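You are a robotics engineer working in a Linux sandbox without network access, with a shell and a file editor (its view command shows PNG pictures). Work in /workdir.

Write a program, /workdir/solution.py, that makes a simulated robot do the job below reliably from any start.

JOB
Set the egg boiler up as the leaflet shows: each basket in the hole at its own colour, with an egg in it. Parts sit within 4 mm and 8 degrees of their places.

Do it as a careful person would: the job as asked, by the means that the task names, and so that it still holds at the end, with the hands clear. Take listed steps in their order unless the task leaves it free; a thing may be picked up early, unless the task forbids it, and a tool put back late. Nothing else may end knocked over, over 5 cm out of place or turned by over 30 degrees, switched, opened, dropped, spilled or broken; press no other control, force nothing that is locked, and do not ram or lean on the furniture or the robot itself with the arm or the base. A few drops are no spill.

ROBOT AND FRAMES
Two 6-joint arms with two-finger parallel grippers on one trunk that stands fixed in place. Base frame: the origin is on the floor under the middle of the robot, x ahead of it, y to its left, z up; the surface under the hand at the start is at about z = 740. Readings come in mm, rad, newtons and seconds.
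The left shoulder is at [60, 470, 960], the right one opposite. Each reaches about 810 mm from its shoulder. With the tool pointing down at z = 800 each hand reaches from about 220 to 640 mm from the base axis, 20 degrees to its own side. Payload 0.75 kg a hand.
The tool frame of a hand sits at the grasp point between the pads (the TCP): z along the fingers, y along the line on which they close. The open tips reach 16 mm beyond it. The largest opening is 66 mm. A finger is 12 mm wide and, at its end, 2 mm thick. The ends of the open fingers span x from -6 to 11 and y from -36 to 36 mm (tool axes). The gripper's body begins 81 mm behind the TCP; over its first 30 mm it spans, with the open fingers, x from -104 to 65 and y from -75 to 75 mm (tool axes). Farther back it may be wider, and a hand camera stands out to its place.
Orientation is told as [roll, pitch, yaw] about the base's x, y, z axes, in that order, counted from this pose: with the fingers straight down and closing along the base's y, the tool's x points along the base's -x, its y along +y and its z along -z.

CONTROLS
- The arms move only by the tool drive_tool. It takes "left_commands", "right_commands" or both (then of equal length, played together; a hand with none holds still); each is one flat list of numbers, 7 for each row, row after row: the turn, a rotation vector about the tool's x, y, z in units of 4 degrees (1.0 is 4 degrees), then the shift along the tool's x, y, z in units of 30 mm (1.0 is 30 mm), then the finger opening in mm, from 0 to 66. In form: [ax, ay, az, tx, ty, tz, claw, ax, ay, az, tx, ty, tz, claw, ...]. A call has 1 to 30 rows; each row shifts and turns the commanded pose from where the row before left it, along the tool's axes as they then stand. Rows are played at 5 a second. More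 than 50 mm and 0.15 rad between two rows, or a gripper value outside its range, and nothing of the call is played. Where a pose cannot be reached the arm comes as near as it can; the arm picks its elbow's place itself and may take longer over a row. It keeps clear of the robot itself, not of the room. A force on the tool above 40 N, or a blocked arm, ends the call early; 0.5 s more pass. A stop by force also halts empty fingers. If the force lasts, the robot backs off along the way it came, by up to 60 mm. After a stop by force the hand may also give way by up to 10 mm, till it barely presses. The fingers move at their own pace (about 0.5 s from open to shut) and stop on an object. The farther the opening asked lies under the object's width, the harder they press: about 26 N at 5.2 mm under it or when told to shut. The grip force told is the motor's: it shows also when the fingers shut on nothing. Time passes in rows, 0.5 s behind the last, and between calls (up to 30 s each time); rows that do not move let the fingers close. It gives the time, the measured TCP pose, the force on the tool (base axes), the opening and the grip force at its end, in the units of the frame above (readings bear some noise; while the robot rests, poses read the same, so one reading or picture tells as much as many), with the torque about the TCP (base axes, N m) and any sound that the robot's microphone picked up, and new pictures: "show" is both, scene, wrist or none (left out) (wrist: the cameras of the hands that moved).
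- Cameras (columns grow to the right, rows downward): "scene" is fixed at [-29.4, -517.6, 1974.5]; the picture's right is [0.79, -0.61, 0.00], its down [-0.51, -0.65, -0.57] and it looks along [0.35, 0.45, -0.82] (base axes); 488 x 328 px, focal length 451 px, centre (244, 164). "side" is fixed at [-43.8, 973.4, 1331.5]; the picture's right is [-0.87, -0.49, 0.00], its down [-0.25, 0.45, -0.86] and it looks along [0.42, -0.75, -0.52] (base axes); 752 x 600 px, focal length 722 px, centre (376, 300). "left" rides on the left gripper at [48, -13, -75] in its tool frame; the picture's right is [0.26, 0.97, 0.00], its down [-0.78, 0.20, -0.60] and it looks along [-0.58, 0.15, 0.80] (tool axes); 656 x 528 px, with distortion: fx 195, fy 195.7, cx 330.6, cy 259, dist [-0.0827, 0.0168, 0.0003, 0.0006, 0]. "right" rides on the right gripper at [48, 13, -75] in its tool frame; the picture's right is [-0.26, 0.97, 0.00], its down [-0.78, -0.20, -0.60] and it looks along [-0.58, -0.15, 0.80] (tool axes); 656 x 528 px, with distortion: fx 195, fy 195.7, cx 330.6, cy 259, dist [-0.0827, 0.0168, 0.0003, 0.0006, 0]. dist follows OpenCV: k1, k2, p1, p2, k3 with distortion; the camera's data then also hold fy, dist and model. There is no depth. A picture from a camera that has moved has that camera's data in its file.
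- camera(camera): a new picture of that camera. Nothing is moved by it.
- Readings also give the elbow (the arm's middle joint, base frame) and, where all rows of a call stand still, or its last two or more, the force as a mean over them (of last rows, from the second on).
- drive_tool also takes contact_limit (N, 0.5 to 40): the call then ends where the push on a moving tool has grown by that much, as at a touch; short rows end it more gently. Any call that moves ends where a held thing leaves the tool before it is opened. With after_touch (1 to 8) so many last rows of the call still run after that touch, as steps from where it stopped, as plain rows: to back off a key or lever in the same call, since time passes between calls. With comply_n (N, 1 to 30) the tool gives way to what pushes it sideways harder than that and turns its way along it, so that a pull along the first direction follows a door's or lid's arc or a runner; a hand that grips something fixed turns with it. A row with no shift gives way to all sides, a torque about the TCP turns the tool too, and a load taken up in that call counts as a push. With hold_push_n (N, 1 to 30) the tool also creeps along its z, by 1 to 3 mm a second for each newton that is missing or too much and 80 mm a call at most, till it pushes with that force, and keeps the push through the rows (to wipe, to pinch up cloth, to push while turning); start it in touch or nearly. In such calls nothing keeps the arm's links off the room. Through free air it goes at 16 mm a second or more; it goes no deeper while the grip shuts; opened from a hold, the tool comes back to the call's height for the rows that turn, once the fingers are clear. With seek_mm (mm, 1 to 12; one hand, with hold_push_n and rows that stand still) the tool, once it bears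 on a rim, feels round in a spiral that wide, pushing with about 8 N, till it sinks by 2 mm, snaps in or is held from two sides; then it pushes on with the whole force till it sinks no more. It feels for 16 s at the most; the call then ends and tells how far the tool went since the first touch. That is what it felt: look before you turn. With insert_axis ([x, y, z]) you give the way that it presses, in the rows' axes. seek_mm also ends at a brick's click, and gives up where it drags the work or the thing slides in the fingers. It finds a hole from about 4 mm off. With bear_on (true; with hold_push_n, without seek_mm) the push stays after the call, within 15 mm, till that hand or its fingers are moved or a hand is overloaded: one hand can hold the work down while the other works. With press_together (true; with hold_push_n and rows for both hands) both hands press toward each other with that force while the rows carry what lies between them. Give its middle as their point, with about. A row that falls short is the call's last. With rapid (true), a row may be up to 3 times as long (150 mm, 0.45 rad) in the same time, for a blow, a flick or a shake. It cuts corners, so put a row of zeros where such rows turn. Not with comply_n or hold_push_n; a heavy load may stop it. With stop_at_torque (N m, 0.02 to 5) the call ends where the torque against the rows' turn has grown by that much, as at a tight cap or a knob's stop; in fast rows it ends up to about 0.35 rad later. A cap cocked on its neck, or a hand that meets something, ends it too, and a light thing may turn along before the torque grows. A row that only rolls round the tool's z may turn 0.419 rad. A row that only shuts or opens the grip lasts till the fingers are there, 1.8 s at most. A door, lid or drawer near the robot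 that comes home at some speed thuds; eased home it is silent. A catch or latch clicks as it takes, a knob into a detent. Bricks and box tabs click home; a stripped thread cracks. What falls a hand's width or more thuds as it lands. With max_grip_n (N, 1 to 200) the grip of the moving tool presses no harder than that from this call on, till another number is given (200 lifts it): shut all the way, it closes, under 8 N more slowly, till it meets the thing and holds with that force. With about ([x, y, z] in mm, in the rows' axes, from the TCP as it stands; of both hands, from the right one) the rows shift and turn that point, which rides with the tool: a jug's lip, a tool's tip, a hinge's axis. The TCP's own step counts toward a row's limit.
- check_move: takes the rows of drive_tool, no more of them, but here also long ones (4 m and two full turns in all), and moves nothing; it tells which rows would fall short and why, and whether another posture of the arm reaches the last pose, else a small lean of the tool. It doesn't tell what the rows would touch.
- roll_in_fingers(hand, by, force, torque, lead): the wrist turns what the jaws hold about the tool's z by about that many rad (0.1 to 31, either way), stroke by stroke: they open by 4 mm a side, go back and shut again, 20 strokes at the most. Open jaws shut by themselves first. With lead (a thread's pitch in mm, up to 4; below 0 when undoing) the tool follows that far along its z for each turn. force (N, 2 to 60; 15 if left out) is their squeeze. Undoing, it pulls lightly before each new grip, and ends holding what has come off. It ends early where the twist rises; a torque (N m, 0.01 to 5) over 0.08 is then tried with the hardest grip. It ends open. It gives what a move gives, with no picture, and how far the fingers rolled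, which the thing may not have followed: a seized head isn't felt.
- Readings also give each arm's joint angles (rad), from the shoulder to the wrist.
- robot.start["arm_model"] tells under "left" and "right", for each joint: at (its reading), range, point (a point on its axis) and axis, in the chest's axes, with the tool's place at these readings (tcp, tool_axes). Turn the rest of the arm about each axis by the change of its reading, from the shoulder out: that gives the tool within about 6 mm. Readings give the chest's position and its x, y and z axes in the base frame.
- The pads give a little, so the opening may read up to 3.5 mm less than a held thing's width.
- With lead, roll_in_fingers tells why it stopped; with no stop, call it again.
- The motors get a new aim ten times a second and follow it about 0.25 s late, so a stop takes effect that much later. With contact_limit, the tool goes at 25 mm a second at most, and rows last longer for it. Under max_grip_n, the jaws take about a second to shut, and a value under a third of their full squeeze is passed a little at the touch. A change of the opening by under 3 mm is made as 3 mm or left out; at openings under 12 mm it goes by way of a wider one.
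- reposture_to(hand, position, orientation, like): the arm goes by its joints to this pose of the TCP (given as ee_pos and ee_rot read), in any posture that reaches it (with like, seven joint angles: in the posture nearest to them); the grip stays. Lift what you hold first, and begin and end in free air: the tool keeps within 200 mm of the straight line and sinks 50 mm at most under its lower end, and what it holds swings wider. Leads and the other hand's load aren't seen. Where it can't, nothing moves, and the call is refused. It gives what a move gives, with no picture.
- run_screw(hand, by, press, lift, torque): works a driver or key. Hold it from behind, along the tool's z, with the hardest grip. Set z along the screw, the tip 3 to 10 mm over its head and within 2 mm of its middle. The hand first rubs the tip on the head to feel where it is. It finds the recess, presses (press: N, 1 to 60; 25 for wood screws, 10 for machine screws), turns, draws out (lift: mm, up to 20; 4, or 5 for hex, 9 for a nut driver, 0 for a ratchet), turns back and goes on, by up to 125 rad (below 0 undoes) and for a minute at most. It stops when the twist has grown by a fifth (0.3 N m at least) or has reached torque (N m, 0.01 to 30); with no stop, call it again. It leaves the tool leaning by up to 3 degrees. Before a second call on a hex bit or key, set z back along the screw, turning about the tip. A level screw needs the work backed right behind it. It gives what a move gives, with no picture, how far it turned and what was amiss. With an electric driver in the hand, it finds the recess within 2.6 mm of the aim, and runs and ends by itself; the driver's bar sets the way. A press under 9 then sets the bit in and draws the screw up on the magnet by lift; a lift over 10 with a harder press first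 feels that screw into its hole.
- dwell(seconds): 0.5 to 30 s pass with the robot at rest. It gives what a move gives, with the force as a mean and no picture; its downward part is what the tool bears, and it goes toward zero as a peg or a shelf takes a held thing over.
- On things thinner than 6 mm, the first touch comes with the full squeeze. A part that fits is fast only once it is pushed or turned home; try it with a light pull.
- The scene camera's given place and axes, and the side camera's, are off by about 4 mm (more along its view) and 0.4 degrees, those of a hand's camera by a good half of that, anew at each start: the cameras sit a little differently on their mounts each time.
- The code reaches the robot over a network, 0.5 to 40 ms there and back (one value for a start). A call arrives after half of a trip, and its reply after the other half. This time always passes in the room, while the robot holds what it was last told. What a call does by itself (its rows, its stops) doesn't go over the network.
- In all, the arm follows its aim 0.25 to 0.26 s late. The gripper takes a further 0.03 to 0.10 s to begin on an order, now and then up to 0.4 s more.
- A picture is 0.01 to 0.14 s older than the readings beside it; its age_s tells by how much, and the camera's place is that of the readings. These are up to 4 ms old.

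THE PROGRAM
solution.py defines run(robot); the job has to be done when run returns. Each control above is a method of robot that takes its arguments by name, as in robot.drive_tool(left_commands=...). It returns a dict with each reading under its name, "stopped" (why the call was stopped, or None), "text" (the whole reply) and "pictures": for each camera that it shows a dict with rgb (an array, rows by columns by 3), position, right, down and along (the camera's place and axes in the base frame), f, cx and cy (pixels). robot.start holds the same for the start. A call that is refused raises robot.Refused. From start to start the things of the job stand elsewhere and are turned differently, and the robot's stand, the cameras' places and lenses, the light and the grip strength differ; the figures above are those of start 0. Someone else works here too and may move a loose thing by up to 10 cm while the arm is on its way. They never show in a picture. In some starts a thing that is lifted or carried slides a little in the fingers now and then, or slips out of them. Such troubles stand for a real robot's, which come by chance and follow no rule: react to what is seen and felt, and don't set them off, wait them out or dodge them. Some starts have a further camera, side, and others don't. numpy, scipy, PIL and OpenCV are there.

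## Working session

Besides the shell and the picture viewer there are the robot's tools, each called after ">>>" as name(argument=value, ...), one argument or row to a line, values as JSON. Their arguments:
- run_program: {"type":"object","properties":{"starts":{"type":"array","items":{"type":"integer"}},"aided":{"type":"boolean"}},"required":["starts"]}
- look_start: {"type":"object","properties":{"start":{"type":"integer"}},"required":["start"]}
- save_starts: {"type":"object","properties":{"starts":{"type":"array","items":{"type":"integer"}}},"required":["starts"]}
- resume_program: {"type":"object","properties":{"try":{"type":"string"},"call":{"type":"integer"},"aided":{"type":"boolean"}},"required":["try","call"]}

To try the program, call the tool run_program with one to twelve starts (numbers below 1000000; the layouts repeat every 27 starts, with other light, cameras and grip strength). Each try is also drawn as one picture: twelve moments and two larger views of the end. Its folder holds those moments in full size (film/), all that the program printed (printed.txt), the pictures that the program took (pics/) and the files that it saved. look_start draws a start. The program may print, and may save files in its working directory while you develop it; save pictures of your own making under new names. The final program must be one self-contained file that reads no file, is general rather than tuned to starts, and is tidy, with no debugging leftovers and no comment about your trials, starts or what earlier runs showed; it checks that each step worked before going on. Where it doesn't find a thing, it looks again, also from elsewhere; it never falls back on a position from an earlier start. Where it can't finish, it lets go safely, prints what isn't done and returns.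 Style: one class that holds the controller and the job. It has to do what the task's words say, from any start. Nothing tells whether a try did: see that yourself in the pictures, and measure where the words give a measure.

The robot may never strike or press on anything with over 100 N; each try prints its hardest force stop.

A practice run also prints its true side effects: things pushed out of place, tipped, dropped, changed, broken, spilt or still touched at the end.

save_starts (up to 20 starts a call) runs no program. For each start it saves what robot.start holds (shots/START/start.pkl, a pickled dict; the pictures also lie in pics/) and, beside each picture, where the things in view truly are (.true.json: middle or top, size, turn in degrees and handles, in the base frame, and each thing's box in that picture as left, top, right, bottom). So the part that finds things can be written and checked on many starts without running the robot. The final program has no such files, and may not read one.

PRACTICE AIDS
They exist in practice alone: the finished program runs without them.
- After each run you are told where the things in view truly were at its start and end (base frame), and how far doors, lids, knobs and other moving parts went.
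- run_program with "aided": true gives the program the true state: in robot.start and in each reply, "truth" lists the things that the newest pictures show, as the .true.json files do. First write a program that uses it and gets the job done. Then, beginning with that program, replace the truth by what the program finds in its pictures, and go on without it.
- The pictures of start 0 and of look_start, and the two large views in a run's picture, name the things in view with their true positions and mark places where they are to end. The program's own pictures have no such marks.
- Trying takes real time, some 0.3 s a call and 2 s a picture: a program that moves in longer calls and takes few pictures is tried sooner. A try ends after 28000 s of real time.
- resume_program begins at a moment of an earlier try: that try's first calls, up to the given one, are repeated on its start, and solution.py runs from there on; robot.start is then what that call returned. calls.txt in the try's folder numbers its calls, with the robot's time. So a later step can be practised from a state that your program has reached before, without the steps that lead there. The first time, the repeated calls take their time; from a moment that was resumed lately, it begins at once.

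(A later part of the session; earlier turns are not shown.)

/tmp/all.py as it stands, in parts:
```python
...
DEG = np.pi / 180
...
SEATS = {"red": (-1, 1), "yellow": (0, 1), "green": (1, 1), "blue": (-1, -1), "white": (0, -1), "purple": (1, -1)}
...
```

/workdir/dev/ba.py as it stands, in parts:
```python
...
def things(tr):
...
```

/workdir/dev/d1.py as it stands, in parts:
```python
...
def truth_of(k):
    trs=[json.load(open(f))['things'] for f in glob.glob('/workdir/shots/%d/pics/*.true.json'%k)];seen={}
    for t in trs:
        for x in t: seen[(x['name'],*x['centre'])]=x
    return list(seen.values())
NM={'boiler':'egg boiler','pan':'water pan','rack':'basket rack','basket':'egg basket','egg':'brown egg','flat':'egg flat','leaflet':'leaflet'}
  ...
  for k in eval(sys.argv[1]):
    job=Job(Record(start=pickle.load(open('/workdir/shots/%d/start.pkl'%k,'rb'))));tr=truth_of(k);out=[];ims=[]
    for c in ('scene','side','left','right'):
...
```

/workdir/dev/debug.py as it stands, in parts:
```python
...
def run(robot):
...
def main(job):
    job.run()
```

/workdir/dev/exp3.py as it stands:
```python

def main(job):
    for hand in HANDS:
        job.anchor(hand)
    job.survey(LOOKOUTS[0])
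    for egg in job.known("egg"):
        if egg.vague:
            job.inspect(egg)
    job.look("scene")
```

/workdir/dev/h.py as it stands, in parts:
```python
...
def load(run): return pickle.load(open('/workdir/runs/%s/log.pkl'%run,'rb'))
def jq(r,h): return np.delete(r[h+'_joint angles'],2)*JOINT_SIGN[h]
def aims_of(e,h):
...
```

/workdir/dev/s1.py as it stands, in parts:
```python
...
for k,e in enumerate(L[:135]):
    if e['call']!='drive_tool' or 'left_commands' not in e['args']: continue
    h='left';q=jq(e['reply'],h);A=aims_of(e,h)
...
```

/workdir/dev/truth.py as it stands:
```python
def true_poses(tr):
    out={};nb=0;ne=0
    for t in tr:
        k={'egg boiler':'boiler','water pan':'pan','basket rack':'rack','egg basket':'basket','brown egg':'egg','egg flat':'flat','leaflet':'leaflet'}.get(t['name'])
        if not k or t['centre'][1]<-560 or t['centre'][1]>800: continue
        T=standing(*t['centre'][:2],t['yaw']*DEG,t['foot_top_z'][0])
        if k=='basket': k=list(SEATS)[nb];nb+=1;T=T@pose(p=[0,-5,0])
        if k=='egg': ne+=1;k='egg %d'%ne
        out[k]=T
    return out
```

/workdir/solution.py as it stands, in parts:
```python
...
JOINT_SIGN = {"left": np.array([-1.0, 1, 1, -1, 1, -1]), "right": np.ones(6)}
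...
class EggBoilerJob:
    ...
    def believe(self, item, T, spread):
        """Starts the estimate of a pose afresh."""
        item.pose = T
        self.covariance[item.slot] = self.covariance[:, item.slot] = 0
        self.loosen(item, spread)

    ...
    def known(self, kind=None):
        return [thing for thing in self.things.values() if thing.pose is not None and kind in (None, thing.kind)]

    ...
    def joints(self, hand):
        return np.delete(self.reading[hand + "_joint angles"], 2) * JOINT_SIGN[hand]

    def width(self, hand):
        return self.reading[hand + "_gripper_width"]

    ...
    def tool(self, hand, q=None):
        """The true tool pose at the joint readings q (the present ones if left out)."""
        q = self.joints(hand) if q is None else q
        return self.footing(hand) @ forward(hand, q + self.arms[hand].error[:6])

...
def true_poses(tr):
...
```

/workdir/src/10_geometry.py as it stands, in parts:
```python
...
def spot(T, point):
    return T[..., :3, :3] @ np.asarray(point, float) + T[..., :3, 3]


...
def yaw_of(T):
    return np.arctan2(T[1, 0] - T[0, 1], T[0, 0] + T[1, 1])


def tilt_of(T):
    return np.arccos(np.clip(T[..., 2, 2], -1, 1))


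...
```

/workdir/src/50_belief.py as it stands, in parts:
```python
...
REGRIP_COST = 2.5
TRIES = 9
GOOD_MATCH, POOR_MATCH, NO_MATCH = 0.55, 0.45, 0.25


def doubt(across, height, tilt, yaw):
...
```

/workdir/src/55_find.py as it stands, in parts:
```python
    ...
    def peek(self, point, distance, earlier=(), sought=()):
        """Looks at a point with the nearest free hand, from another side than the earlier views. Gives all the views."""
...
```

```bash
cd /workdir && cat > build.sh <<'E'
#!/bin/sh
cd /workdir; cat src/*.py dev/debug.py $1 > solution.py; python3 -m py_compile solution.py
E
cat > dev/fake.py <<'E'
from h import *
from d1 import truth_of
class Fake:
    Refused=KeyError
    def __init__(s,k):
        s.start=pickle.load(open('/workdir/shots/%d/start.pkl'%k,'rb'))
        trs=[json.load(open(f))['things'] for f in glob.glob('/workdir/shots/%d/pics/*.true.json'%k)]
        s.start['truth']=max(trs,key=lambda t:len(true_poses(t)))
        s.r=dict(s.start);s.pics=0;s.calls=0
    def upd(s,n):
        s.r=dict(s.r);s.r['clock']+=n*.2+.5;s.calls+=1
        for h,a in s.job.arms.items():
            s.r[h+'_joint angles']=np.insert(a.goal*JOINT_SIGN[h],2,0)
            s.r[h+'_gripper_width']=a.opening if a.opening else s.w
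        return s.r
    def reposture_to(s,**k): return s.upd(3)
    def drive_tool(s,**k): return s.upd(len(k.get('left_commands',k.get('right_commands')))/7)
class Job(EggBoilerJob):
    def look(s,n,sought=()): s.robot.pics+=1;return Record(camera=s.tool(n))
    def survey(s,p):
        for n,T in true_poses(s.robot.start['truth']).items(): s.believe(s.things[n],T,AT_REST)
        for x in p: s.peek(x,270);h='left' if x[1]>0 else 'right';s.note('peek',x,s.tool(h)[:3,3],s.joints(h))
    def seize(s,t,r): s.robot.w=r.width;super().seize(t,r)
    def note(s,*a):
        if a[0] in SHOW: super().note(*a)
SHOW=sys.argv[2].split(',')+['SETBACK']
for k in map(int,sys.argv[1].split(',')):
    f=Fake(k);f.job=Job(f);t0=time.time();f.job.run();print(k,'clock',f.r['clock'],'pics',f.pics,'calls',f.calls,'cpu',time.time()-t0,len(f.job.known()),'tries',sum(f.job.tries.values()),flush=True)
E
cd dev; export OMP_NUM_THREADS=1 OPENBLAS_NUM_THREADS=1; timeout 500 python3 fake.py 0 peek,route
```

```text
[0 8] peek [460. 170. 740.] [ 462.1  167.9 1026.3] [-0.6  0.5  0.9  0.   1.7  0.1]
[0 10] peek [460. 370. 740.] [ 462.8  368.9 1026.3] [-0.2  0.2  1.4  0.   1.5  0.1]
[0 13] peek [460. 570. 740.] [ 462.8  571.1 1026.3] [ 0.2  0.2  1.4  0.   1.5 -0.1]
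[0 19] peek [460. -20. 740.] [ 409.7  -70.3 1017.3] [ 0.9  0.4  1.1 -0.   1.3  0.1]
[0 21] peek [ 460. -190.  740.] [ 462.1 -187.9 1026.3] [ 0.6  0.5  1.   0.   1.7 -0.2]
[0 23] peek [ 460. -360.  740.] [ 462.8 -358.9 1026.3] [ 0.3  0.2  1.4  0.   1.5 -0.1]Traceback (most recent call last):
  File "/workdir/dev/fake.py", line 28, in <module>
    f=Fake(k);f.job=Job(f);t0=time.time();f.job.run();print(k,'clock',f.r['clock'],'pics',f.pics,'calls',f.calls,'cpu',time.time()-t0,len(f.job.known()),'tries',sum(f.job.tries.values()),flush=True)
                                          ~~~~~~~~~^^
  File "/tmp/all.py", line 1455, in run
    self.work()
    ~~~~~~~~~^^
  File "/tmp/all.py", line 1437, in work
    step = self.next_step()
  File "/tmp/all.py", line 1399, in next_step
    elif not self.seated(thing, base):
             ~~~~~~~~~~~^^^^^^^^^^^^^
  File "/tmp/all.py", line 1379, in seated
    return not (thing.lost or base.lost or thing.holder) and (self.misfit(thing, base) < SEATED).all()
                                                                                         ^^^^^^
NameError: name 'SEATED' is not defined. Did you mean: 'SEATS'?
```

```bash
cd /workdir && python3 - <<'E'
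s=open('src/50_belief.py').read()
s=s.replace("TRIES = 9\n","TRIES = 9\nSEATED = (3.6, 6 * DEG, 5.5 * DEG)\nCLOSE_ABOVE, BEARING, SHUT = 24.0, 7.0, 1.0\n")
open('src/50_belief.py','w').write(s)
E
cd dev; export OMP_NUM_THREADS=1 OPENBLAS_NUM_THREADS=1; timeout 500 python3 fake.py 0 route; cd ..; ./build.sh dev/exp3.py
```

```text
[0 23] route pan boiler left 0.54 3 [345.6   0.    7. ]
[0 58] route rack pan left 0.35 12 [400.1   0.    1. ]
[0 92] route red rack left 0.38 12 [282.4   0.  171. ]
[0 129] route yellow rack left 0.65 12 [345.2   0.   42. ]
[0 164] route green rack left 1.05 12 [291.9   0.  120. ]
[0 200] route blue rack left 1.52 12 [427.1   0.    4. ]
[0 234] route white rack left 0.31 12 [156.7   0.   48. ]
[0 268] route purple rack right 3.25 12 [199.5   0.   91. ]
[0 303] route purple rack left 0.34 12 [202.1   0.  112. ]
[0 348] route egg 1 red right 7.91 43 [292.    0.    0.5]
[0 385] route egg 1 red left 3.45 43 [322.3   0.    0.5]
[0 430] route egg 4 green right 9.41 43 [165.3   0.    0.5]
[0 468] route egg 4 green left 4.15 43 [278.4   0.    0.5]
[0 510] route egg 2 blue right 7.44 43 [346.5   0.    0.5]
[0 552] route egg 2 blue left 3.56 43 [363.9   0.    0.5]
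[0 596] route egg 5 purple right 8.18 43 [233.5   0.    0.5]
[0 632] route egg 5 purple left 3.58 43 [211.9   0.    0.5]
[0 673] route egg 3 yellow right 5.24 43 [441.8   0.    2.5]
[0 709] route egg 3 yellow left 2.40 43 [367.6   0.    0.5]
[0 756] route egg 6 white right 7.44 43 [425.3   0.    2.5]
[0 796] route egg 6 white left 2.30 43 [232.6   0.    0.5]
0 clock 849.2000000000022 pics 242 calls 540 cpu 34.783668994903564 16 tries 21
```

>>> run_program(
  starts=[30,32,33,38,42,43,45,49,50,35,31,36],
  aided=true,
)

```text
start 30: the program ran to its end; ended at 92 s after 27 calls; force stops 0; side effects: none; picture: runs/008_start30/film.png
truly, at the start (base frame, mm): egg boiler middle [531.0, 234.0, 774.0], turned -100.0 degrees; water pan middle [674.0, 534.0, 775.0], turned -174.0 degrees; basket rack middle [416.0, 531.0, 786.0], turned -68.0 degrees; egg basket middle [333.0, 95.0, 791.0], turned 82.0 degrees; egg basket middle [366.0, -134.0, 791.0], turned -103.0 degrees; egg basket middle [350.0, 285.0, 791.0], turned 15.0 degrees; egg basket middle [333.0, -221.0, 791.0], turned -41.0 degrees; egg basket middle [327.0, 182.0, 791.0], turned -74.0 degrees; egg basket middle [399.0, -23.0, 791.0], turned -152.0 degrees; brown egg middle [515.0, 7.0, 772.0], turned -86.0 degrees; brown egg middle [477.0, -77.0, 768.0], turned 90.0 degrees; brown egg middle [468.0, -234.0, 768.0], turned 165.0 degrees; brown egg middle [605.0, 68.0, 763.0], turned -149.0 degrees; brown egg middle [630.0, -62.0, 768.0], turned 83.0 degrees; brown egg middle [566.0, -205.0, 768.0], turned -174.0 degrees; egg flat middle [553.0, -56.0, 749.0], turned -86.0 degrees
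truly, at the end (base frame, mm): egg boiler middle [531.0, 234.0, 774.0], turned -100.0 degrees; water pan middle [674.0, 534.0, 775.0], turned -174.0 degrees; basket rack middle [416.0, 531.0, 786.0], turned -68.0 degrees; egg basket middle [333.0, 95.0, 791.0], turned 82.0 degrees; egg basket middle [366.0, -134.0, 791.0], turned -103.0 degrees; egg basket middle [350.0, 285.0, 791.0], turned 15.0 degrees; egg basket middle [333.0, -221.0, 791.0], turned -41.0 degrees; egg basket middle [327.0, 182.0, 791.0], turned -74.0 degrees; egg basket middle [399.0, -23.0, 791.0], turned -152.0 degrees; brown egg middle [515.0, 7.0, 772.0], turned -86.0 degrees; brown egg middle [477.0, -77.0, 768.0], turned 90.0 degrees; brown egg middle [468.0, -234.0, 768.0], turned 165.0 degrees; brown egg middle [605.0, 68.0, 763.0], turned -149.0 degrees; brown egg middle [630.0, -62.0, 768.0], turned 83.0 degrees; brown egg middle [566.0, -205.0, 768.0], turned -174.0 degrees; leaflet middle [781.0, 96.0, 873.0], turned -94.0 degrees

start 32: the program ran to its end; ended at 97 s after 28 calls; force stops 0; side effects: none; picture: runs/008_start32/film.png
truly, at the start (base frame, mm): egg boiler middle [448.0, 185.0, 774.0], turned -90.0 degrees; water pan middle [501.0, 455.0, 775.0], turned -93.0 degrees; basket rack middle [302.0, 519.0, 786.0], turned -94.0 degrees; egg basket middle [295.0, 102.0, 791.0], turned 50.0 degrees; egg basket middle [329.0, -101.0, 791.0], turned -91.0 degrees; egg basket middle [305.0, 362.0, 791.0], turned -84.0 degrees; egg basket middle [302.0, -227.0, 791.0], turned 26.0 degrees; egg basket middle [279.0, 200.0, 791.0], turned -90.0 degrees; egg basket middle [343.0, 0.0, 791.0], turned 144.0 degrees; brown egg middle [438.0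, 35.0, 764.0], turned -157.0 degrees; brown egg middle [467.0, -90.0, 772.0], turned -90.0 degrees; brown egg middle [474.0, -243.0, 768.0], turned 27.0 degrees; brown egg middle [533.0, -24.0, 772.0], turned -90.0 degrees; brown egg middle [651.0, -61.0, 768.0], turned -147.0 degrees; brown egg middle [603.0, -157.0, 768.0], turned 174.0 degrees; leaflet middle [707.0, 212.0, 873.0], turned -93.0 degrees
truly, at the end (base frame, mm): egg boiler middle [448.0, 185.0, 774.0], turned -90.0 degrees; water pan middle [501.0, 455.0, 775.0], turned -93.0 degrees; basket rack middle [302.0, 519.0, 786.0], turned -94.0 degrees; egg basket middle [295.0, 102.0, 791.0], turned 50.0 degrees; egg basket middle [329.0, -101.0, 791.0], turned -91.0 degrees; egg basket middle [305.0, 362.0, 791.0], turned -84.0 degrees; egg basket middle [302.0, -227.0, 791.0], turned 26.0 degrees; egg basket middle [279.0, 200.0, 791.0], turned -90.0 degrees; egg basket middle [343.0, 0.0, 791.0], turned 144.0 degrees; brown egg middle [438.0, 35.0, 764.0], turned -157.0 degrees; brown egg middle [467.0, -90.0, 772.0], turned -90.0 degrees; brown egg middle [474.0, -243.0, 768.0], turned 27.0 degrees; brown egg middle [533.0, -24.0, 772.0], turned -90.0 degrees; brown egg middle [651.0, -61.0, 768.0], turned -147.0 degrees; brown egg middle [603.0, -157.0, 768.0], turned 174.0 degrees; egg flat middle [500.0, -90.0, 749.0], turned -90.0 degrees

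start 33: the program ran to its end; ended at 120 s after 33 calls; force stops 0; side effects: none; picture: runs/008_start33/film.png
truly, at the start (base frame, mm): egg boiler middle [539.0, 179.0, 774.0], turned -171.0 degrees; water pan middle [551.0, 437.0, 775.0], turned -84.0 degrees; basket rack middle [364.0, 453.0, 786.0], turned -97.0 degrees; egg basket middle [333.0, 56.0, 791.0], turned -87.0 degrees; egg basket middle [406.0, -128.0, 791.0], turned -113.0 degrees; egg basket middle [310.0, 271.0, 791.0], turned -83.0 degrees; egg basket middle [324.0, -219.0, 791.0], turned -70.0 degrees; egg basket middle [328.0, 150.0, 791.0], turned -97.0 degrees; egg basket middle [369.0, -43.0, 791.0], turned 163.0 degrees; brown egg middle [581.0, 16.0, 768.0], turned 169.0 degrees; brown egg middle [517.0, -140.0, 772.0], turned -90.0 degrees; brown egg middle [496.0, -303.0, 768.0], turned -83.0 degrees; brown egg middle [650.0, -120.0, 768.0], turned 70.0 degrees; brown egg middle [583.0, -140.0, 772.0], turned -90.0 degrees; brown egg middle [611.0, -288.0, 761.0], turned -2.0 degrees; paddle wheel middle [380.0, -855.0, 760.0], turned -90.0 degrees
truly, at the end (base frame, mm): egg boiler middle [539.0, 179.0, 774.0], turned -171.0 degrees; water pan middle [551.0, 437.0, 775.0], turned -84.0 degrees; basket rack middle [364.0, 453.0, 786.0], turned -97.0 degrees; egg basket middle [333.0, 56.0, 791.0], turned -87.0 degrees; egg basket middle [406.0, -128.0, 791.0], turned -113.0 degrees; egg basket middle [310.0, 271.0, 791.0], turned -83.0 degrees; egg basket middle [324.0, -219.0, 791.0], turned -70.0 degrees; egg basket middle [328.0, 150.0, 791.0], turned -97.0 degrees; egg basket middle [369.0, -43.0, 791.0], turned 163.0 degrees; brown egg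 middle [581.0, 16.0, 768.0], turned 169.0 degrees; brown egg middle [517.0, -140.0, 772.0], turned -90.0 degrees; brown egg middle [496.0, -303.0, 768.0], turned -83.0 degrees; brown egg middle [650.0, -120.0, 768.0], turned 70.0 degrees; brown egg middle [583.0, -140.0, 772.0], turned -90.0 degrees; brown egg middle [611.0, -288.0, 761.0], turned -2.0 degrees; egg flat middle [550.0, -140.0, 749.0], turned -90.0 degrees

start 38: the program ran to its end; ended at 92 s after 26 calls; force stops 0; side effects: none; picture: runs/008_start38/film.png
truly, at the start (base frame, mm): egg boiler middle [488.0, 200.0, 774.0], turned -95.0 degrees; water pan middle [571.0, 546.0, 775.0], turned -178.0 degrees; basket rack middle [330.0, 515.0, 786.0], turned -80.0 degrees; egg basket middle [305.0, 106.0, 791.0], turned -87.0 degrees; egg basket middle [358.0, -110.0, 791.0], turned 104.0 degrees; egg basket middle [279.0, 282.0, 791.0], turned -106.0 degrees; egg basket middle [348.0, -261.0, 791.0], turned 61.0 degrees; egg basket middle [326.0, 196.0, 791.0], turned -117.0 degrees; egg basket middle [374.0, 17.0, 791.0], turned 167.0 degrees; brown egg middle [467.0, -24.0, 772.0], turned -90.0 degrees; brown egg middle [467.0, -90.0, 772.0], turned -90.0 degrees; brown egg middle [456.0, -232.0, 768.0], turned -115.0 degrees; brown egg middle [576.0, 27.0, 768.0], turned 13.0 degrees; brown egg middle [697.0, -82.0, 768.0], turned 95.0 degrees; brown egg middle [612.0, -179.0, 761.0], turned -89.0 degrees; egg flat middle [500.0, -90.0, 749.0], turned -90.0 degrees
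truly, at the end (base frame, mm): egg boiler middle [488.0, 200.0, 774.0], turned -95.0 degrees; water pan middle [571.0, 546.0, 775.0], turned -178.0 degrees; basket rack middle [330.0, 515.0, 786.0], turned -80.0 degrees; egg basket middle [305.0, 106.0, 791.0], turned -87.0 degrees; egg basket middle [358.0, -110.0, 791.0], turned 104.0 degrees; egg basket middle [279.0, 282.0, 791.0], turned -106.0 degrees; egg basket middle [348.0, -261.0, 791.0], turned 61.0 degrees; egg basket middle [326.0, 196.0, 791.0], turned -117.0 degrees; egg basket middle [374.0, 17.0, 791.0], turned 167.0 degrees; brown egg middle [467.0, -24.0, 772.0], turned -90.0 degrees; brown egg middle [467.0, -90.0, 772.0], turned -90.0 degrees; brown egg middle [456.0, -232.0, 768.0], turned -115.0 degrees; brown egg middle [576.0, 27.0, 768.0], turned 13.0 degrees; brown egg middle [697.0, -82.0, 768.0], turned 95.0 degrees; brown egg middle [612.0, -179.0, 761.0], turned -89.0 degrees; egg flat middle [500.0, -90.0, 749.0], turned -90.0 degrees

start 42: the program ran to its end; ended at 100 s after 27 calls; force stops 0; side effects: none; picture: runs/008_start42/film.png
truly, at the start (base frame, mm): egg boiler middle [543.0, 157.0, 774.0], turned -87.0 degrees; water pan middle [725.0, 476.0, 775.0], turned 22.0 degrees; basket rack middle [404.0, 488.0, 786.0], turned -73.0 degrees; egg basket middle [347.0, 13.0, 791.0], turned 177.0 degrees; egg basket middle [386.0, -164.0, 791.0], turned -135.0 degrees; egg basket middle [326.0, 314.0, 791.0], turned 146.0 degrees; egg basket middle [379.0, -298.0, 791.0], turned 31.0 degrees; egg basket middle [327.0, 145.0, 791.0], turned -13.0 degrees; egg basket middle [378.0, -71.0, 791.0], turned -106.0 degrees; brown egg middle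 [472.0, -81.0, 768.0], turned 7.0 degrees; brown egg middle [517.0, -140.0, 772.0], turned -90.0 degrees; brown egg middle [496.0, -281.0, 768.0], turned 32.0 degrees; brown egg middle [544.0, 0.0, 761.0], turned 7.0 degrees; brown egg middle [670.0, -150.0, 768.0], turned -112.0 degrees; brown egg middle [690.0, -276.0, 768.0], turned -10.0 degrees; egg flat middle [550.0, -140.0, 749.0], turned -90.0 degrees
truly, at the end (base frame, mm): egg boiler middle [543.0, 157.0, 774.0], turned -87.0 degrees; water pan middle [725.0, 476.0, 775.0], turned 22.0 degrees; basket rack middle [404.0, 488.0, 786.0], turned -73.0 degrees; egg basket middle [347.0, 13.0, 791.0], turned 177.0 degrees; egg basket middle [386.0, -164.0, 791.0], turned -135.0 degrees; egg basket middle [326.0, 314.0, 791.0], turned 146.0 degrees; egg basket middle [379.0, -298.0, 791.0], turned 31.0 degrees; egg basket middle [327.0, 145.0, 791.0], turned -13.0 degrees; egg basket middle [378.0, -71.0, 791.0], turned -106.0 degrees; brown egg middle [472.0, -81.0, 768.0], turned 7.0 degrees; brown egg middle [517.0, -140.0, 772.0], turned -90.0 degrees; brown egg middle [496.0, -281.0, 768.0], turned 32.0 degrees; brown egg middle [544.0, 0.0, 761.0], turned 7.0 degrees; brown egg middle [670.0, -150.0, 768.0], turned -112.0 degrees; brown egg middle [690.0, -276.0, 768.0], turned -10.0 degrees; egg flat middle [550.0, -140.0, 749.0], turned -90.0 degrees

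start 43: the program ran to its end; ended at 102 s after 27 calls; force stops 0; side effects: none; picture: runs/008_start43/film.png
truly, at the start (base frame, mm): egg boiler middle [512.0, 271.0, 774.0], turned -2.0 degrees; water pan middle [596.0, 541.0, 775.0], turned -87.0 degrees; basket rack middle [394.0, 544.0, 786.0], turned -122.0 degrees; egg basket middle [324.0, 165.0, 791.0], turned -106.0 degrees; egg basket middle [320.0, 63.0, 791.0], turned -4.0 degrees; egg basket middle [329.0, 361.0, 791.0], turned 21.0 degrees; egg basket middle [418.0, -207.0, 791.0], turned 107.0 degrees; egg basket middle [319.0, 249.0, 791.0], turned -88.0 degrees; egg basket middle [409.0, 106.0, 791.0], turned 173.0 degrees; brown egg middle [488.0, 117.0, 761.0], turned -177.0 degrees; brown egg middle [510.0, -33.0, 772.0], turned -88.0 degrees; brown egg middle [512.0, -99.0, 772.0], turned -88.0 degrees; brown egg middle [652.0, 115.0, 768.0], turned 18.0 degrees; brown egg middle [576.0, -31.0, 772.0], turned -88.0 degrees; brown egg middle [680.0, -90.0, 768.0], turned 61.0 degrees; paddle wheel middle [381.0, -755.0, 760.0], turned -90.0 degrees
truly, at the end (base frame, mm): egg boiler middle [512.0, 271.0, 774.0], turned -2.0 degrees; water pan middle [596.0, 541.0, 775.0], turned -87.0 degrees; basket rack middle [394.0, 544.0, 786.0], turned -122.0 degrees; egg basket middle [324.0, 165.0, 791.0], turned -106.0 degrees; egg basket middle [320.0, 63.0, 791.0], turned -4.0 degrees; egg basket middle [329.0, 361.0, 791.0], turned 21.0 degrees; egg basket middle [418.0, -207.0, 791.0], turned 107.0 degrees; egg basket middle [319.0, 249.0, 791.0], turned -88.0 degrees; egg basket middle [409.0, 106.0, 791.0], turned 173.0 degrees; brown egg middle [488.0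, 117.0, 761.0], turned -177.0 degrees; brown egg middle [510.0, -33.0, 772.0], turned -88.0 degrees; brown egg middle [512.0, -99.0, 772.0], turned -88.0 degrees; brown egg middle [652.0, 115.0, 768.0], turned 18.0 degrees; brown egg middle [576.0, -31.0, 772.0], turned -88.0 degrees; brown egg middle [680.0, -90.0, 768.0], turned 61.0 degrees; egg flat middle [543.0, -32.0, 749.0], turned -88.0 degrees

start 45: the program ran to its end; ended at 139 s after 42 calls; force stops 0; side effects: none; picture: runs/008_start45/film.png
truly, at the start (base frame, mm): egg boiler middle [543.0, 299.0, 774.0], turned -95.0 degrees; water pan middle [645.0, 636.0, 775.0], turned -90.0 degrees; basket rack middle [373.0, 647.0, 786.0], turned 86.0 degrees; egg basket middle [357.0, 182.0, 791.0], turned -110.0 degrees; egg basket middle [355.0, 0.0, 791.0], turned 111.0 degrees; egg basket middle [329.0, 449.0, 791.0], turned 43.0 degrees; egg basket middle [398.0, -177.0, 791.0], turned 42.0 degrees; egg basket middle [326.0, 335.0, 791.0], turned -61.0 degrees; egg basket middle [368.0, 93.0, 791.0], turned -77.0 degrees; brown egg middle [442.0, 95.0, 761.0], turned 62.0 degrees; brown egg middle [430.0, -12.0, 761.0], turned 86.0 degrees; brown egg middle [442.0, -127.0, 761.0], turned 99.0 degrees; brown egg middle [615.0, 119.0, 768.0], turned 10.0 degrees; brown egg middle [579.0, -23.0, 772.0], turned -89.0 degrees; brown egg middle [664.0, -49.0, 768.0], turned 20.0 degrees; egg flat middle [546.0, -24.0, 749.0], turned -89.0 degrees
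truly, at the end (base frame, mm): egg boiler middle [543.0, 299.0, 774.0], turned -95.0 degrees; water pan middle [645.0, 636.0, 775.0], turned -90.0 degrees; basket rack middle [373.0, 647.0, 786.0], turned 86.0 degrees; egg basket middle [357.0, 182.0, 791.0], turned -110.0 degrees; egg basket middle [355.0, 0.0, 791.0], turned 111.0 degrees; egg basket middle [329.0, 449.0, 791.0], turned 43.0 degrees; egg basket middle [398.0, -177.0, 791.0], turned 42.0 degrees; egg basket middle [326.0, 335.0, 791.0], turned -61.0 degrees; egg basket middle [368.0, 93.0, 791.0], turned -77.0 degrees; brown egg middle [442.0, 95.0, 761.0], turned 62.0 degrees; brown egg middle [430.0, -12.0, 761.0], turned 86.0 degrees; brown egg middle [442.0, -127.0, 761.0], turned 99.0 degrees; brown egg middle [615.0, 119.0, 768.0], turned 10.0 degrees; brown egg middle [579.0, -23.0, 772.0], turned -89.0 degrees; brown egg middle [664.0, -49.0, 768.0], turned 20.0 degrees; egg flat middle [546.0, -24.0, 749.0], turned -89.0 degrees

start 49: the program ran to its end; ended at 113 s after 33 calls; force stops 0; side effects: none; picture: runs/008_start49/film.png
truly, at the start (base frame, mm): egg boiler middle [505.0, 294.0, 774.0], turned -79.0 degrees; water pan middle [641.0, 605.0, 775.0], turned 51.0 degrees; basket rack middle [425.0, 601.0, 786.0], turned 92.0 degrees; egg basket middle [305.0, 51.0, 791.0], turned 177.0 degrees; egg basket middle [315.0, -51.0, 791.0], turned -78.0 degrees; egg basket middle [334.0, 339.0, 791.0], turned -12.0 degrees; egg basket middle [343.0, -143.0, 791.0], turned -86.0 degrees; egg basket middle [343.0, 166.0, 791.0], turned -88.0 degrees; egg basket middle [405.0, 58.0, 791.0], turned 129.0 degrees; brown egg middle [503.0, 87.0, 772.0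], turned -86.0 degrees; brown egg middle [482.0, -121.0, 768.0], turned -114.0 degrees; brown egg middle [551.0, -228.0, 768.0], turned 9.0 degrees; brown egg middle [646.0, 78.0, 762.0], turned -109.0 degrees; brown egg middle [573.0, 26.0, 772.0], turned -86.0 degrees; brown egg middle [658.0, -59.0, 761.0], turned 46.0 degrees; egg flat middle [540.0, 24.0, 749.0], turned -86.0 degrees
truly, at the end (base frame, mm): egg boiler middle [505.0, 294.0, 774.0], turned -79.0 degrees; water pan middle [641.0, 605.0, 775.0], turned 51.0 degrees; basket rack middle [425.0, 601.0, 786.0], turned 92.0 degrees; egg basket middle [305.0, 51.0, 791.0], turned 177.0 degrees; egg basket middle [315.0, -51.0, 791.0], turned -78.0 degrees; egg basket middle [334.0, 339.0, 791.0], turned -12.0 degrees; egg basket middle [343.0, -143.0, 791.0], turned -86.0 degrees; egg basket middle [343.0, 166.0, 791.0], turned -88.0 degrees; egg basket middle [405.0, 58.0, 791.0], turned 129.0 degrees; brown egg middle [503.0, 87.0, 772.0], turned -86.0 degrees; brown egg middle [482.0, -121.0, 768.0], turned -114.0 degrees; brown egg middle [551.0, -228.0, 768.0], turned 9.0 degrees; brown egg middle [646.0, 78.0, 762.0], turned -109.0 degrees; brown egg middle [573.0, 26.0, 772.0], turned -86.0 degrees; brown egg middle [658.0, -59.0, 761.0], turned 46.0 degrees; egg flat middle [540.0, 24.0, 749.0], turned -86.0 degrees

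start 50: the program ran to its end; ended at 96 s after 27 calls; force stops 0; side effects: none; picture: runs/008_start50/film.png
truly, at the start (base frame, mm): egg boiler middle [517.0, 197.0, 774.0], turned -88.0 degrees; water pan middle [580.0, 531.0, 775.0], turned 2.0 degrees; basket rack middle [380.0, 494.0, 786.0], turned -90.0 degrees; egg basket middle [331.0, 99.0, 791.0], turned -3.0 degrees; egg basket middle [427.0, -96.0, 791.0], turned -113.0 degrees; egg basket middle [369.0, 337.0, 791.0], turned -96.0 degrees; egg basket middle [331.0, -292.0, 791.0], turned -106.0 degrees; egg basket middle [324.0, 191.0, 791.0], turned -98.0 degrees; egg basket middle [364.0, 21.0, 791.0], turned -75.0 degrees; brown egg middle [409.0, 5.0, 761.0], turned -129.0 degrees; brown egg middle [312.0, -165.0, 768.0], turned 21.0 degrees; brown egg middle [429.0, -240.0, 768.0], turned 84.0 degrees; brown egg middle [584.0, -23.0, 772.0], turned -90.0 degrees; brown egg middle [584.0, -89.0, 772.0], turned -90.0 degrees; brown egg middle [684.0, -172.0, 768.0], turned 0.0 degrees; egg flat middle [551.0, -89.0, 749.0], turned -90.0 degrees
truly, at the end (base frame, mm): egg boiler middle [517.0, 197.0, 774.0], turned -88.0 degrees; water pan middle [580.0, 531.0, 775.0], turned 2.0 degrees; basket rack middle [380.0, 494.0, 786.0], turned -90.0 degrees; egg basket middle [331.0, 99.0, 791.0], turned -3.0 degrees; egg basket middle [427.0, -96.0, 791.0], turned -113.0 degrees; egg basket middle [369.0, 337.0, 791.0], turned -96.0 degrees; egg basket middle [331.0, -292.0, 791.0], turned -106.0 degrees; egg basket middle [324.0, 191.0, 791.0], turned -98.0 degrees; egg basket middle [364.0, 21.0, 791.0], turned -75.0 degrees; brown egg middle [409.0, 5.0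, 761.0], turned -129.0 degrees; brown egg middle [312.0, -165.0, 768.0], turned 21.0 degrees; brown egg middle [429.0, -240.0, 768.0], turned 84.0 degrees; brown egg middle [584.0, -23.0, 772.0], turned -90.0 degrees; brown egg middle [584.0, -89.0, 772.0], turned -90.0 degrees; brown egg middle [684.0, -172.0, 768.0], turned 0.0 degrees; egg flat middle [551.0, -89.0, 749.0], turned -90.0 degrees

start 35: the program ran to its end; ended at 88 s after 20 calls; force stops 0; side effects: none; picture: runs/008_start35/film.png
truly, at the start (base frame, mm): egg boiler middle [534.0, 240.0, 774.0], turned -72.0 degrees; water pan middle [582.0, 554.0, 775.0], turned 90.0 degrees; basket rack middle [375.0, 526.0, 786.0], turned -109.0 degrees; egg basket middle [338.0, 123.0, 791.0], turned 159.0 degrees; egg basket middle [338.0, -40.0, 791.0], turned 151.0 degrees; egg basket middle [323.0, 358.0, 791.0], turned -147.0 degrees; egg basket middle [461.0, -195.0, 791.0], turned -173.0 degrees; egg basket middle [308.0, 258.0, 791.0], turned -78.0 degrees; egg basket middle [389.0, 41.0, 791.0], turned -95.0 degrees; brown egg middle [533.0, 36.0, 772.0], turned -88.0 degrees; brown egg middle [536.0, -30.0, 772.0], turned -88.0 degrees; brown egg middle [385.0, -130.0, 768.0], turned -167.0 degrees; brown egg middle [599.0, 38.0, 772.0], turned -88.0 degrees; brown egg middle [601.0, -28.0, 772.0], turned -88.0 degrees; brown egg middle [537.0, -225.0, 768.0], turned -100.0 degrees; paddle wheel middle [380.0, -755.0, 760.0], turned -90.0 degrees
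truly, at the end (base frame, mm): egg boiler middle [534.0, 240.0, 774.0], turned -72.0 degrees; water pan middle [582.0, 554.0, 775.0], turned 90.0 degrees; basket rack middle [375.0, 526.0, 786.0], turned -109.0 degrees; egg basket middle [338.0, 123.0, 791.0], turned 159.0 degrees; egg basket middle [338.0, -40.0, 791.0], turned 151.0 degrees; egg basket middle [323.0, 358.0, 791.0], turned -147.0 degrees; egg basket middle [461.0, -195.0, 791.0], turned -173.0 degrees; egg basket middle [308.0, 258.0, 791.0], turned -78.0 degrees; egg basket middle [389.0, 41.0, 791.0], turned -95.0 degrees; brown egg middle [533.0, 36.0, 772.0], turned -88.0 degrees; brown egg middle [536.0, -30.0, 772.0], turned -88.0 degrees; brown egg middle [385.0, -130.0, 768.0], turned -167.0 degrees; brown egg middle [599.0, 38.0, 772.0], turned -88.0 degrees; brown egg middle [601.0, -28.0, 772.0], turned -88.0 degrees; brown egg middle [537.0, -225.0, 768.0], turned -100.0 degrees; hopper lid middle [575.0, -602.0, 756.0], turned -90.0 degrees

start 31: the program ran to its end; ended at 77 s after 20 calls; force stops 0; side effects: none; picture: runs/008_start31/film.png
truly, at the start (base frame, mm): egg boiler middle [524.0, 40.0, 774.0], turned 4.0 degrees; water pan middle [688.0, 402.0, 775.0], turned 132.0 degrees; basket rack middle [382.0, 307.0, 786.0], turned 67.0 degrees; egg basket middle [318.0, -91.0, 791.0], turned -96.0 degrees; egg basket middle [426.0, -274.0, 791.0], turned 171.0 degrees; egg basket middle [319.0, 126.0, 791.0], turned -85.0 degrees; egg basket middle [312.0, -285.0, 791.0], turned -23.0 degrees; egg basket middle [329.0, 43.0, 791.0], turned -137.0 degrees; egg basket middle [413.0, -144.0, 791.0], turned 17.0 degrees; brown egg middle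 [517.0, -174.0, 772.0], turned -90.0 degrees; brown egg middle [517.0, -240.0, 772.0], turned -90.0 degrees; brown egg middle [582.0, -400.0, 768.0], turned -140.0 degrees; brown egg middle [652.0, -149.0, 768.0], turned -107.0 degrees; brown egg middle [712.0, -250.0, 768.0], turned 5.0 degrees; brown egg middle [659.0, -357.0, 768.0], turned -111.0 degrees; egg flat middle [550.0, -240.0, 749.0], turned -90.0 degrees
truly, at the end (base frame, mm): egg boiler middle [524.0, 40.0, 774.0], turned 4.0 degrees; water pan middle [688.0, 402.0, 775.0], turned 132.0 degrees; basket rack middle [382.0, 307.0, 786.0], turned 67.0 degrees; egg basket middle [318.0, -91.0, 791.0], turned -96.0 degrees; egg basket middle [426.0, -274.0, 791.0], turned 171.0 degrees; egg basket middle [319.0, 126.0, 791.0], turned -85.0 degrees; egg basket middle [312.0, -285.0, 791.0], turned -23.0 degrees; egg basket middle [329.0, 43.0, 791.0], turned -137.0 degrees; egg basket middle [413.0, -144.0, 791.0], turned 17.0 degrees; brown egg middle [517.0, -174.0, 772.0], turned -90.0 degrees; brown egg middle [517.0, -240.0, 772.0], turned -90.0 degrees; brown egg middle [582.0, -400.0, 768.0], turned -140.0 degrees; brown egg middle [652.0, -149.0, 768.0], turned -107.0 degrees; brown egg middle [712.0, -250.0, 768.0], turned 5.0 degrees; brown egg middle [659.0, -357.0, 768.0], turned -111.0 degrees; egg flat middle [550.0, -240.0, 749.0], turned -90.0 degrees

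start 36: the program ran to its end; ended at 84 s after 20 calls; force stops 0; side effects: none; picture: runs/008_start36/film.png
truly, at the start (base frame, mm): egg boiler middle [533.0, 59.0, 774.0], turned -76.0 degrees; water pan middle [635.0, 421.0, 775.0], turned 103.0 degrees; basket rack middle [390.0, 449.0, 786.0], turned -116.0 degrees; egg basket middle [330.0, -54.0, 791.0], turned -92.0 degrees; egg basket middle [335.0, -242.0, 791.0], turned 169.0 degrees; egg basket middle [311.0, 156.0, 791.0], turned -74.0 degrees; egg basket middle [369.0, -335.0, 791.0], turned -103.0 degrees; egg basket middle [344.0, 79.0, 791.0], turned -180.0 degrees; egg basket middle [416.0, -155.0, 791.0], turned -155.0 degrees; brown egg middle [516.0, -176.0, 772.0], turned -92.0 degrees; brown egg middle [513.0, -242.0, 772.0], turned -92.0 degrees; brown egg middle [552.0, -412.0, 768.0], turned -117.0 degrees; brown egg middle [690.0, -197.0, 768.0], turned 159.0 degrees; brown egg middle [579.0, -245.0, 772.0], turned -92.0 degrees; brown egg middle [700.0, -280.0, 768.0], turned 169.0 degrees; egg flat middle [546.0, -243.0, 749.0], turned -92.0 degrees
truly, at the end (base frame, mm): egg boiler middle [533.0, 59.0, 774.0], turned -76.0 degrees; water pan middle [635.0, 421.0, 775.0], turned 103.0 degrees; basket rack middle [390.0, 449.0, 786.0], turned -116.0 degrees; egg basket middle [330.0, -54.0, 791.0], turned -92.0 degrees; egg basket middle [335.0, -242.0, 791.0], turned 169.0 degrees; egg basket middle [311.0, 156.0, 791.0], turned -74.0 degrees; egg basket middle [369.0, -335.0, 791.0], turned -103.0 degrees; egg basket middle [344.0, 79.0, 791.0], turned -180.0 degrees; egg basket middle [416.0, -155.0, 791.0], turned -155.0 degrees; brown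 egg middle [516.0, -176.0, 772.0], turned -92.0 degrees; brown egg middle [513.0, -242.0, 772.0], turned -92.0 degrees; brown egg middle [552.0, -412.0, 768.0], turned -117.0 degrees; brown egg middle [690.0, -197.0, 768.0], turned 159.0 degrees; brown egg middle [579.0, -245.0, 772.0], turned -92.0 degrees; brown egg middle [700.0, -280.0, 768.0], turned 169.0 degrees; egg flat middle [546.0, -243.0, 749.0], turned -92.0 degrees
```

```bash
cd /workdir
cat > dev/e1.py <<'E'
from h import *
from d1 import NM
def cmp(belief,tr,lim=(2.5,4)):
    # align gauge by boiler
    out=[];rows=[]
    for n,T in belief.items():
        kind='basket' if n in SEATS else n.split()[0]
        c=spot(T,(0,5*(kind=='basket'),28*(kind=='egg')));xs=[x for x in tr if x['name']==NM[kind]]
        if not xs or kind=='leaflet': continue
        x=min(xs,key=lambda x:np.linalg.norm(x['centre'][:2]-c[:2]));per=180 if kind in('pan','rack','flat') else 360
        a=abs((yaw_of(T)/DEG-x['yaw']+per/2)%per-per/2) if kind!='egg' else abs(tilt_of(T)/DEG-x['tilt'])
        rows.append((n,c[:2],np.array(x['centre'][:2]),a,x['tilt']))
    A=np.array([r[1] for r in rows])@[1,1j];B=np.array([r[2] for r in rows])@[1,1j];ok=abs(A-B)<30
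    r=((B[ok]-B[ok].mean())*np.conj(A[ok]-A[ok].mean())).sum();r/=abs(r);E=abs((A-A[ok].mean())*r+B[ok].mean()-B)
    return 'gauge %.1f med %.1f '%(abs((A-B)[ok].mean()),np.median(E))+' '.join('%s(%.0f,%.0f|%d)'%(r[0],e,r[3],r[4]) for r,e in zip(rows,E) if e>lim[0] or r[3]>lim[1] or r[4]>5)
if __name__=='__main__':
  for d in sorted(glob.glob('/workdir/runs/%s_*'%sys.argv[1])):
    f,l=load(os.path.basename(d));e=[e for e in l if 'belief' in e][-1]
    print(d[-7:],len(e['belief']),cmp(e['belief'],e['reply']['truth']+f['truth']),'MISSING',[n for n in e['before']['things'] if n not in e['belief']])
E
cd dev; python3 e1.py 008; grep -h -E "inspect|poor|STOP|CRASH" ../runs/008_*/notes.txt | cut -c1-260 | sed 's/np.float64//g'
```

```text
start30 17 gauge 2.4 med 0.7 egg 6(1,1|63) MISSING []
start31 17 gauge 4.2 med 0.6  MISSING []
start32 17 gauge 12.0 med 0.9 egg 4(1,2|58) MISSING []
start33 15 gauge 3.8 med 1.1 boiler(1,179|0) pan(3,0|0) MISSING ['egg 5', 'flat']
start35 16 gauge 3.1 med 1.4 rack(3,0|0) blue(3,0|0) egg 3(3,0|0) MISSING ['flat']
start36 17 gauge 7.7 med 1.9 pan(4,0|0) rack(5,0|0) green(3,0|0) egg 5(3,0|0) MISSING []
start38 17 gauge 6.3 med 0.6 egg 4(0,2|97) MISSING []
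start42 16 gauge 3.4 med 0.7 egg 4(5,7|0) egg 6(3,23|97) MISSING ['purple']
start43 15 gauge 7.7 med 1.3 blue(3,3|0) egg 6(0,0|97) MISSING ['leaflet', 'flat']
start45 17 gauge 3.5 med 0.9 egg 1(1,1|97) egg 3(1,2|97) egg 4(1,1|97) MISSING []
start49 17 gauge 3.0 med 0.5 egg 5(1,0|97) egg 6(0,1|82) MISSING []
start50 17 gauge 7.9 med 1.3 pan(3,0|0) rack(3,0|0) egg 3(0,4|97) MISSING []
[24 85] poor pan 12.00 0.41
[26 90] poor egg 1 20.21 0.45
[26 90] poor egg 4 9.15 0.33
[26 90] inspect egg 6 [(65, (0.41)), (64, (0.41)), (125, (0.35)), (113, (0.28)), (112, (0.29)), (110, (0.28)), (40, (0.21)), (65, (0.41))]
[10 32] poor red 16.89 0.31
[27 96] inspect egg 4 [(59, (0.41)), (59, (0.42)), (72, (0.39)), (117, (0.23)), (117, (0.25)), (115, (0.25)), (23, (0.15)), (59, (0.41))]
[21 90] poor egg 5 24.27 0.32
[23 93] poor egg 6 9.05 0.37
[23 93] poor white 10.14 0.27
[25 100] poor boiler 100.78 0.39
[25 100] inspect egg 4 [(7, (0.32)), (7, (0.32)), (98, (0.2)), (176, (0.24)), (177, (0.25)), (177, (0.25)), (58, (0.12)), (7, (0.32))]
[6 8] poor leaflet 137.99 0.43
[6 8] poor rack 70.89 0.24
[15 52] poor leaflet 77.67 0.38
[17 55] poor leaflet 40.66 0.15
[20 58] poor leaflet 61.51 0.44
[8 36] poor leaflet 76.95 0.44
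[19 54] poor leaflet 48.34 0.23
[25 90] inspect egg 4 [(94, (0.32)), (94, (0.32)), (175, (0.17)), (79, (0.17)), (74, (0.21)), (73, (0.22)), (20, (0.24)), (94, (0.32))]
[22 91] poor purple 9.00 0.16
[26 99] inspect egg 6 [(100, (0.52)), (100, (0.52)), (132, (0.4)), (96, (0.34)), (69, (0.26)), (68, (0.29)), (70, (0.49)), (73, (0.52))]
[26 101] inspect egg 6 [(95, (0.52)), (95, (0.52)), (97, (0.49)), (76, (0.27)), (73, (0.26)), (72, (0.26)), (50, (0.28)), (95, (0.51))]
[27 101] poor leaflet 90.24 0.17
[27 99] inspect egg 1 [(97, (0.5)), (97, (0.49)), (99, (0.5)), (83, (0.23)), (79, (0.25)), (77, (0.25)), (61, (0.22)), (97, (0.51))]
[32 114] poor rack 51.39 0.45
[34 120] inspect egg 3 [(80, (0.23)), (80, (0.23)), (98, (0.38)), (98, (0.4)), (98, (0.38)), (97, (0.37)), (42, (0.15)), (78, (0.22))]
[41 138] inspect egg 4 [(96, (0.5)), (95, (0.51)), (99, (0.48)), (74, (0.21)), (74, (0.21)), (72, (0.23)), (61, (0.25)), (96, (0.5))]
[25 90] inspect egg 5 [(96, (0.3)), (96, (0.29)), (133, (0.18)), (68, (0.26)), (68, (0.25)), (66, (0.25)), (44, (0.16)), (96, (0.3))]
[32 112] inspect egg 6 [(81, (0.53)), (81, (0.52)), (165, (0.21)), (91, (0.27)), (87, (0.28)), (87, (0.28)), (1, (0.23)), (81, (0.52))]
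[6 8] poor leaflet 126.35 0.42
[26 94] inspect egg 3 [(90, (0.58)), (91, (0.58)), (148, (0.27)), (80, (0.31)), (80, (0.29)), (78, (0.3)), (58, (0.37)), (90, (0.58))]
```

```bash
cd /workdir && cat dev/show.py; grep -v hop runs/008_start33/notes.txt | cut -c1-230 | head -32
```

```text
from h import *
# show.py run calls [scale] [crop]
first,L=load(sys.argv[1]);ims=[];sc=float(sys.argv[3]) if len(sys.argv)>3 else 1
crop=list(map(int,sys.argv[4].split(','))) if len(sys.argv)>4 else [0,0,656,460]
for k in sys.argv[2].split(','):
    e=L[abs(int(k))-1];c=list(e['reply']['pictures'])[0];im=pic(e['reply'],c)['rgb']
    im=np.pad(im,((0,300),(0,300),(0,0)));im=cv2.resize((255*(im/255.)**.75).astype(np.uint8),None,fx=sc,fy=sc,interpolation=cv2.INTER_CUBIC)
    if 'edges' in e and int(k)>0:
        for u,q in zip(*e['edges']): cv2.circle(im,tuple(int(x) for x in (u+.5)*sc),1 if sc>1.2 else 0,(0,255,255) if q>.5 else (255,0,255),-1)
    x0,y0,x1,y1=[int(v*sc) for v in crop];im=im[y0:y1,x0:x1].copy();cv2.putText(im,k,(3,14),0,.5,(255,255,0),1);ims.append(im)
save('show',tile(ims,min(len(ims),max(1,1700//ims[0].shape[1]))))
[5 7] found boiler [547.9 186.  740. ] 7.14 0.08 38.93 0.63
[5 7] found rack [373.2 463.9 740. ] 83.61 0.01 42.21 0.64
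[5 7] found red [339.7  67.6 740. ] -100.04 0.02 12.68 0.85
[5 7] found green [318.2 286.7 740. ] -84.01 0.01 12.11 0.84
[5 7] found purple [374.3 -16.1 740. ] -6.68 0.01 12.82 0.55
[5 7] look scene boil:37/0.63 rack:39/0.65 red:12/0.86 gree:12/0.84 purp:12/0.61
[6 7] found yellow [ 404.1 -128.9  740. ] -115.76 0.03 24.45 0.81
[6 7] found blue [ 319.7 -222.5  740. ] -72.13 0.10 32.26 0.83
[6 7] found purple [371.6 -39.8 740. ] 161.59 0.03 34.07 0.76
[6 7] look side boil:176/0.47 rack:218/0.80 red:40/0.80 yell:32/0.82 gree:46/0.81 blue:32/0.83 purp:34/0.76
[8 34] found pan [551.  439.8 739.6] 97.32 0.95 104.54 0.65
[8 34] refit blue 0.54 0.82 [-2.8 -6.4  0.1  0.   0.   0. ]
[8 34] look left boil:188/0.59 pan:108/0.67 rack:29/0.86 red:49/0.79 gree:7/0.70 blue:11/0.83 purp:42/0.82
[10 39] look left boil:113/0.61 pan:115/0.70 rack:244/0.84 red:73/0.75 yell:35/0.82 gree:67/0.70 purp:37/0.76
[12 43] look left boil:59/0.62 pan:132/0.77 rack:180/0.76
[15 50] look right boil:141/0.49 pan:6/0.77 rack:17/0.71 red:58/0.81 yell:68/0.81 gree:41/0.81 purp:56/0.71
[17 53] look right boil:63/0.48 red:40/0.79 yell:47/0.66 blue:55/0.71 purp:46/0.76
[19 56] found leaflet [ 407.  -569.5  740. ] 179.75 0.11 42.92 0.83
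[19 56] look right boil:15/0.55 leaf:43/0.83 red:28/0.75 yell:51/0.80 blue:73/0.79 purp:65/0.77
[19 56] found egg 1 [ 583.7 -145.4  741.8] 6.32 0.04 65.80 0.72
[19 56] found egg 2 [ 495.5 -307.6  742.6] 3.46 0.02 94.93 0.65
[19 56] found egg 3 [ 518.2 -144.7  746.7] -6.71 0.01 55.39 0.75
[19 56] found egg 4 [ 630.1 -127.4  771.7] 7.09 109.38 65.40 0.62
[19 56] found egg 5 [ 607.2 -319.2  766. ] 79.71 94.13 81.14 0.60
[19 56] found egg 6 [585.   13.3 738.3] 5.89 0.01 49.42 0.62
[19 56] found white [325.7 150.7 740.3] -96.24 0.29 239.41 0.76
[21 90] poor egg 5 24.27 0.32
[21 90] look right boil:19/0.50 egg1:31/0.82 egg5:24/0.32 egg6:52/0.54
[23 93] poor egg 6 9.05 0.37
[23 93] poor white 10.14 0.27
[23 93] look right boil:75/0.56 gree:8/0.82 egg1:47/0.79 egg3:20/0.70 egg6:9/0.37 whit:10/0.27
[25 100] poor boiler 100.78 0.39
```

```bash
cd /workdir/dev && python3 show.py 008_start33 5,7,9,13 1.3
```

```text
Traceback (most recent call last):
  File "/workdir/dev/show.py", line 6, in <module>
    e=L[abs(int(k))-1];c=list(e['reply']['pictures'])[0];im=pic(e['reply'],c)['rgb']
                         ~~~~~~~~~~~~~~~~~~~~~~~~~~~~^^^
IndexError: list index out of range
```

```bash
cd /workdir/dev && python3 show.py 008_start33 5,6,8,19 1.25
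```

```text
(no output)
```

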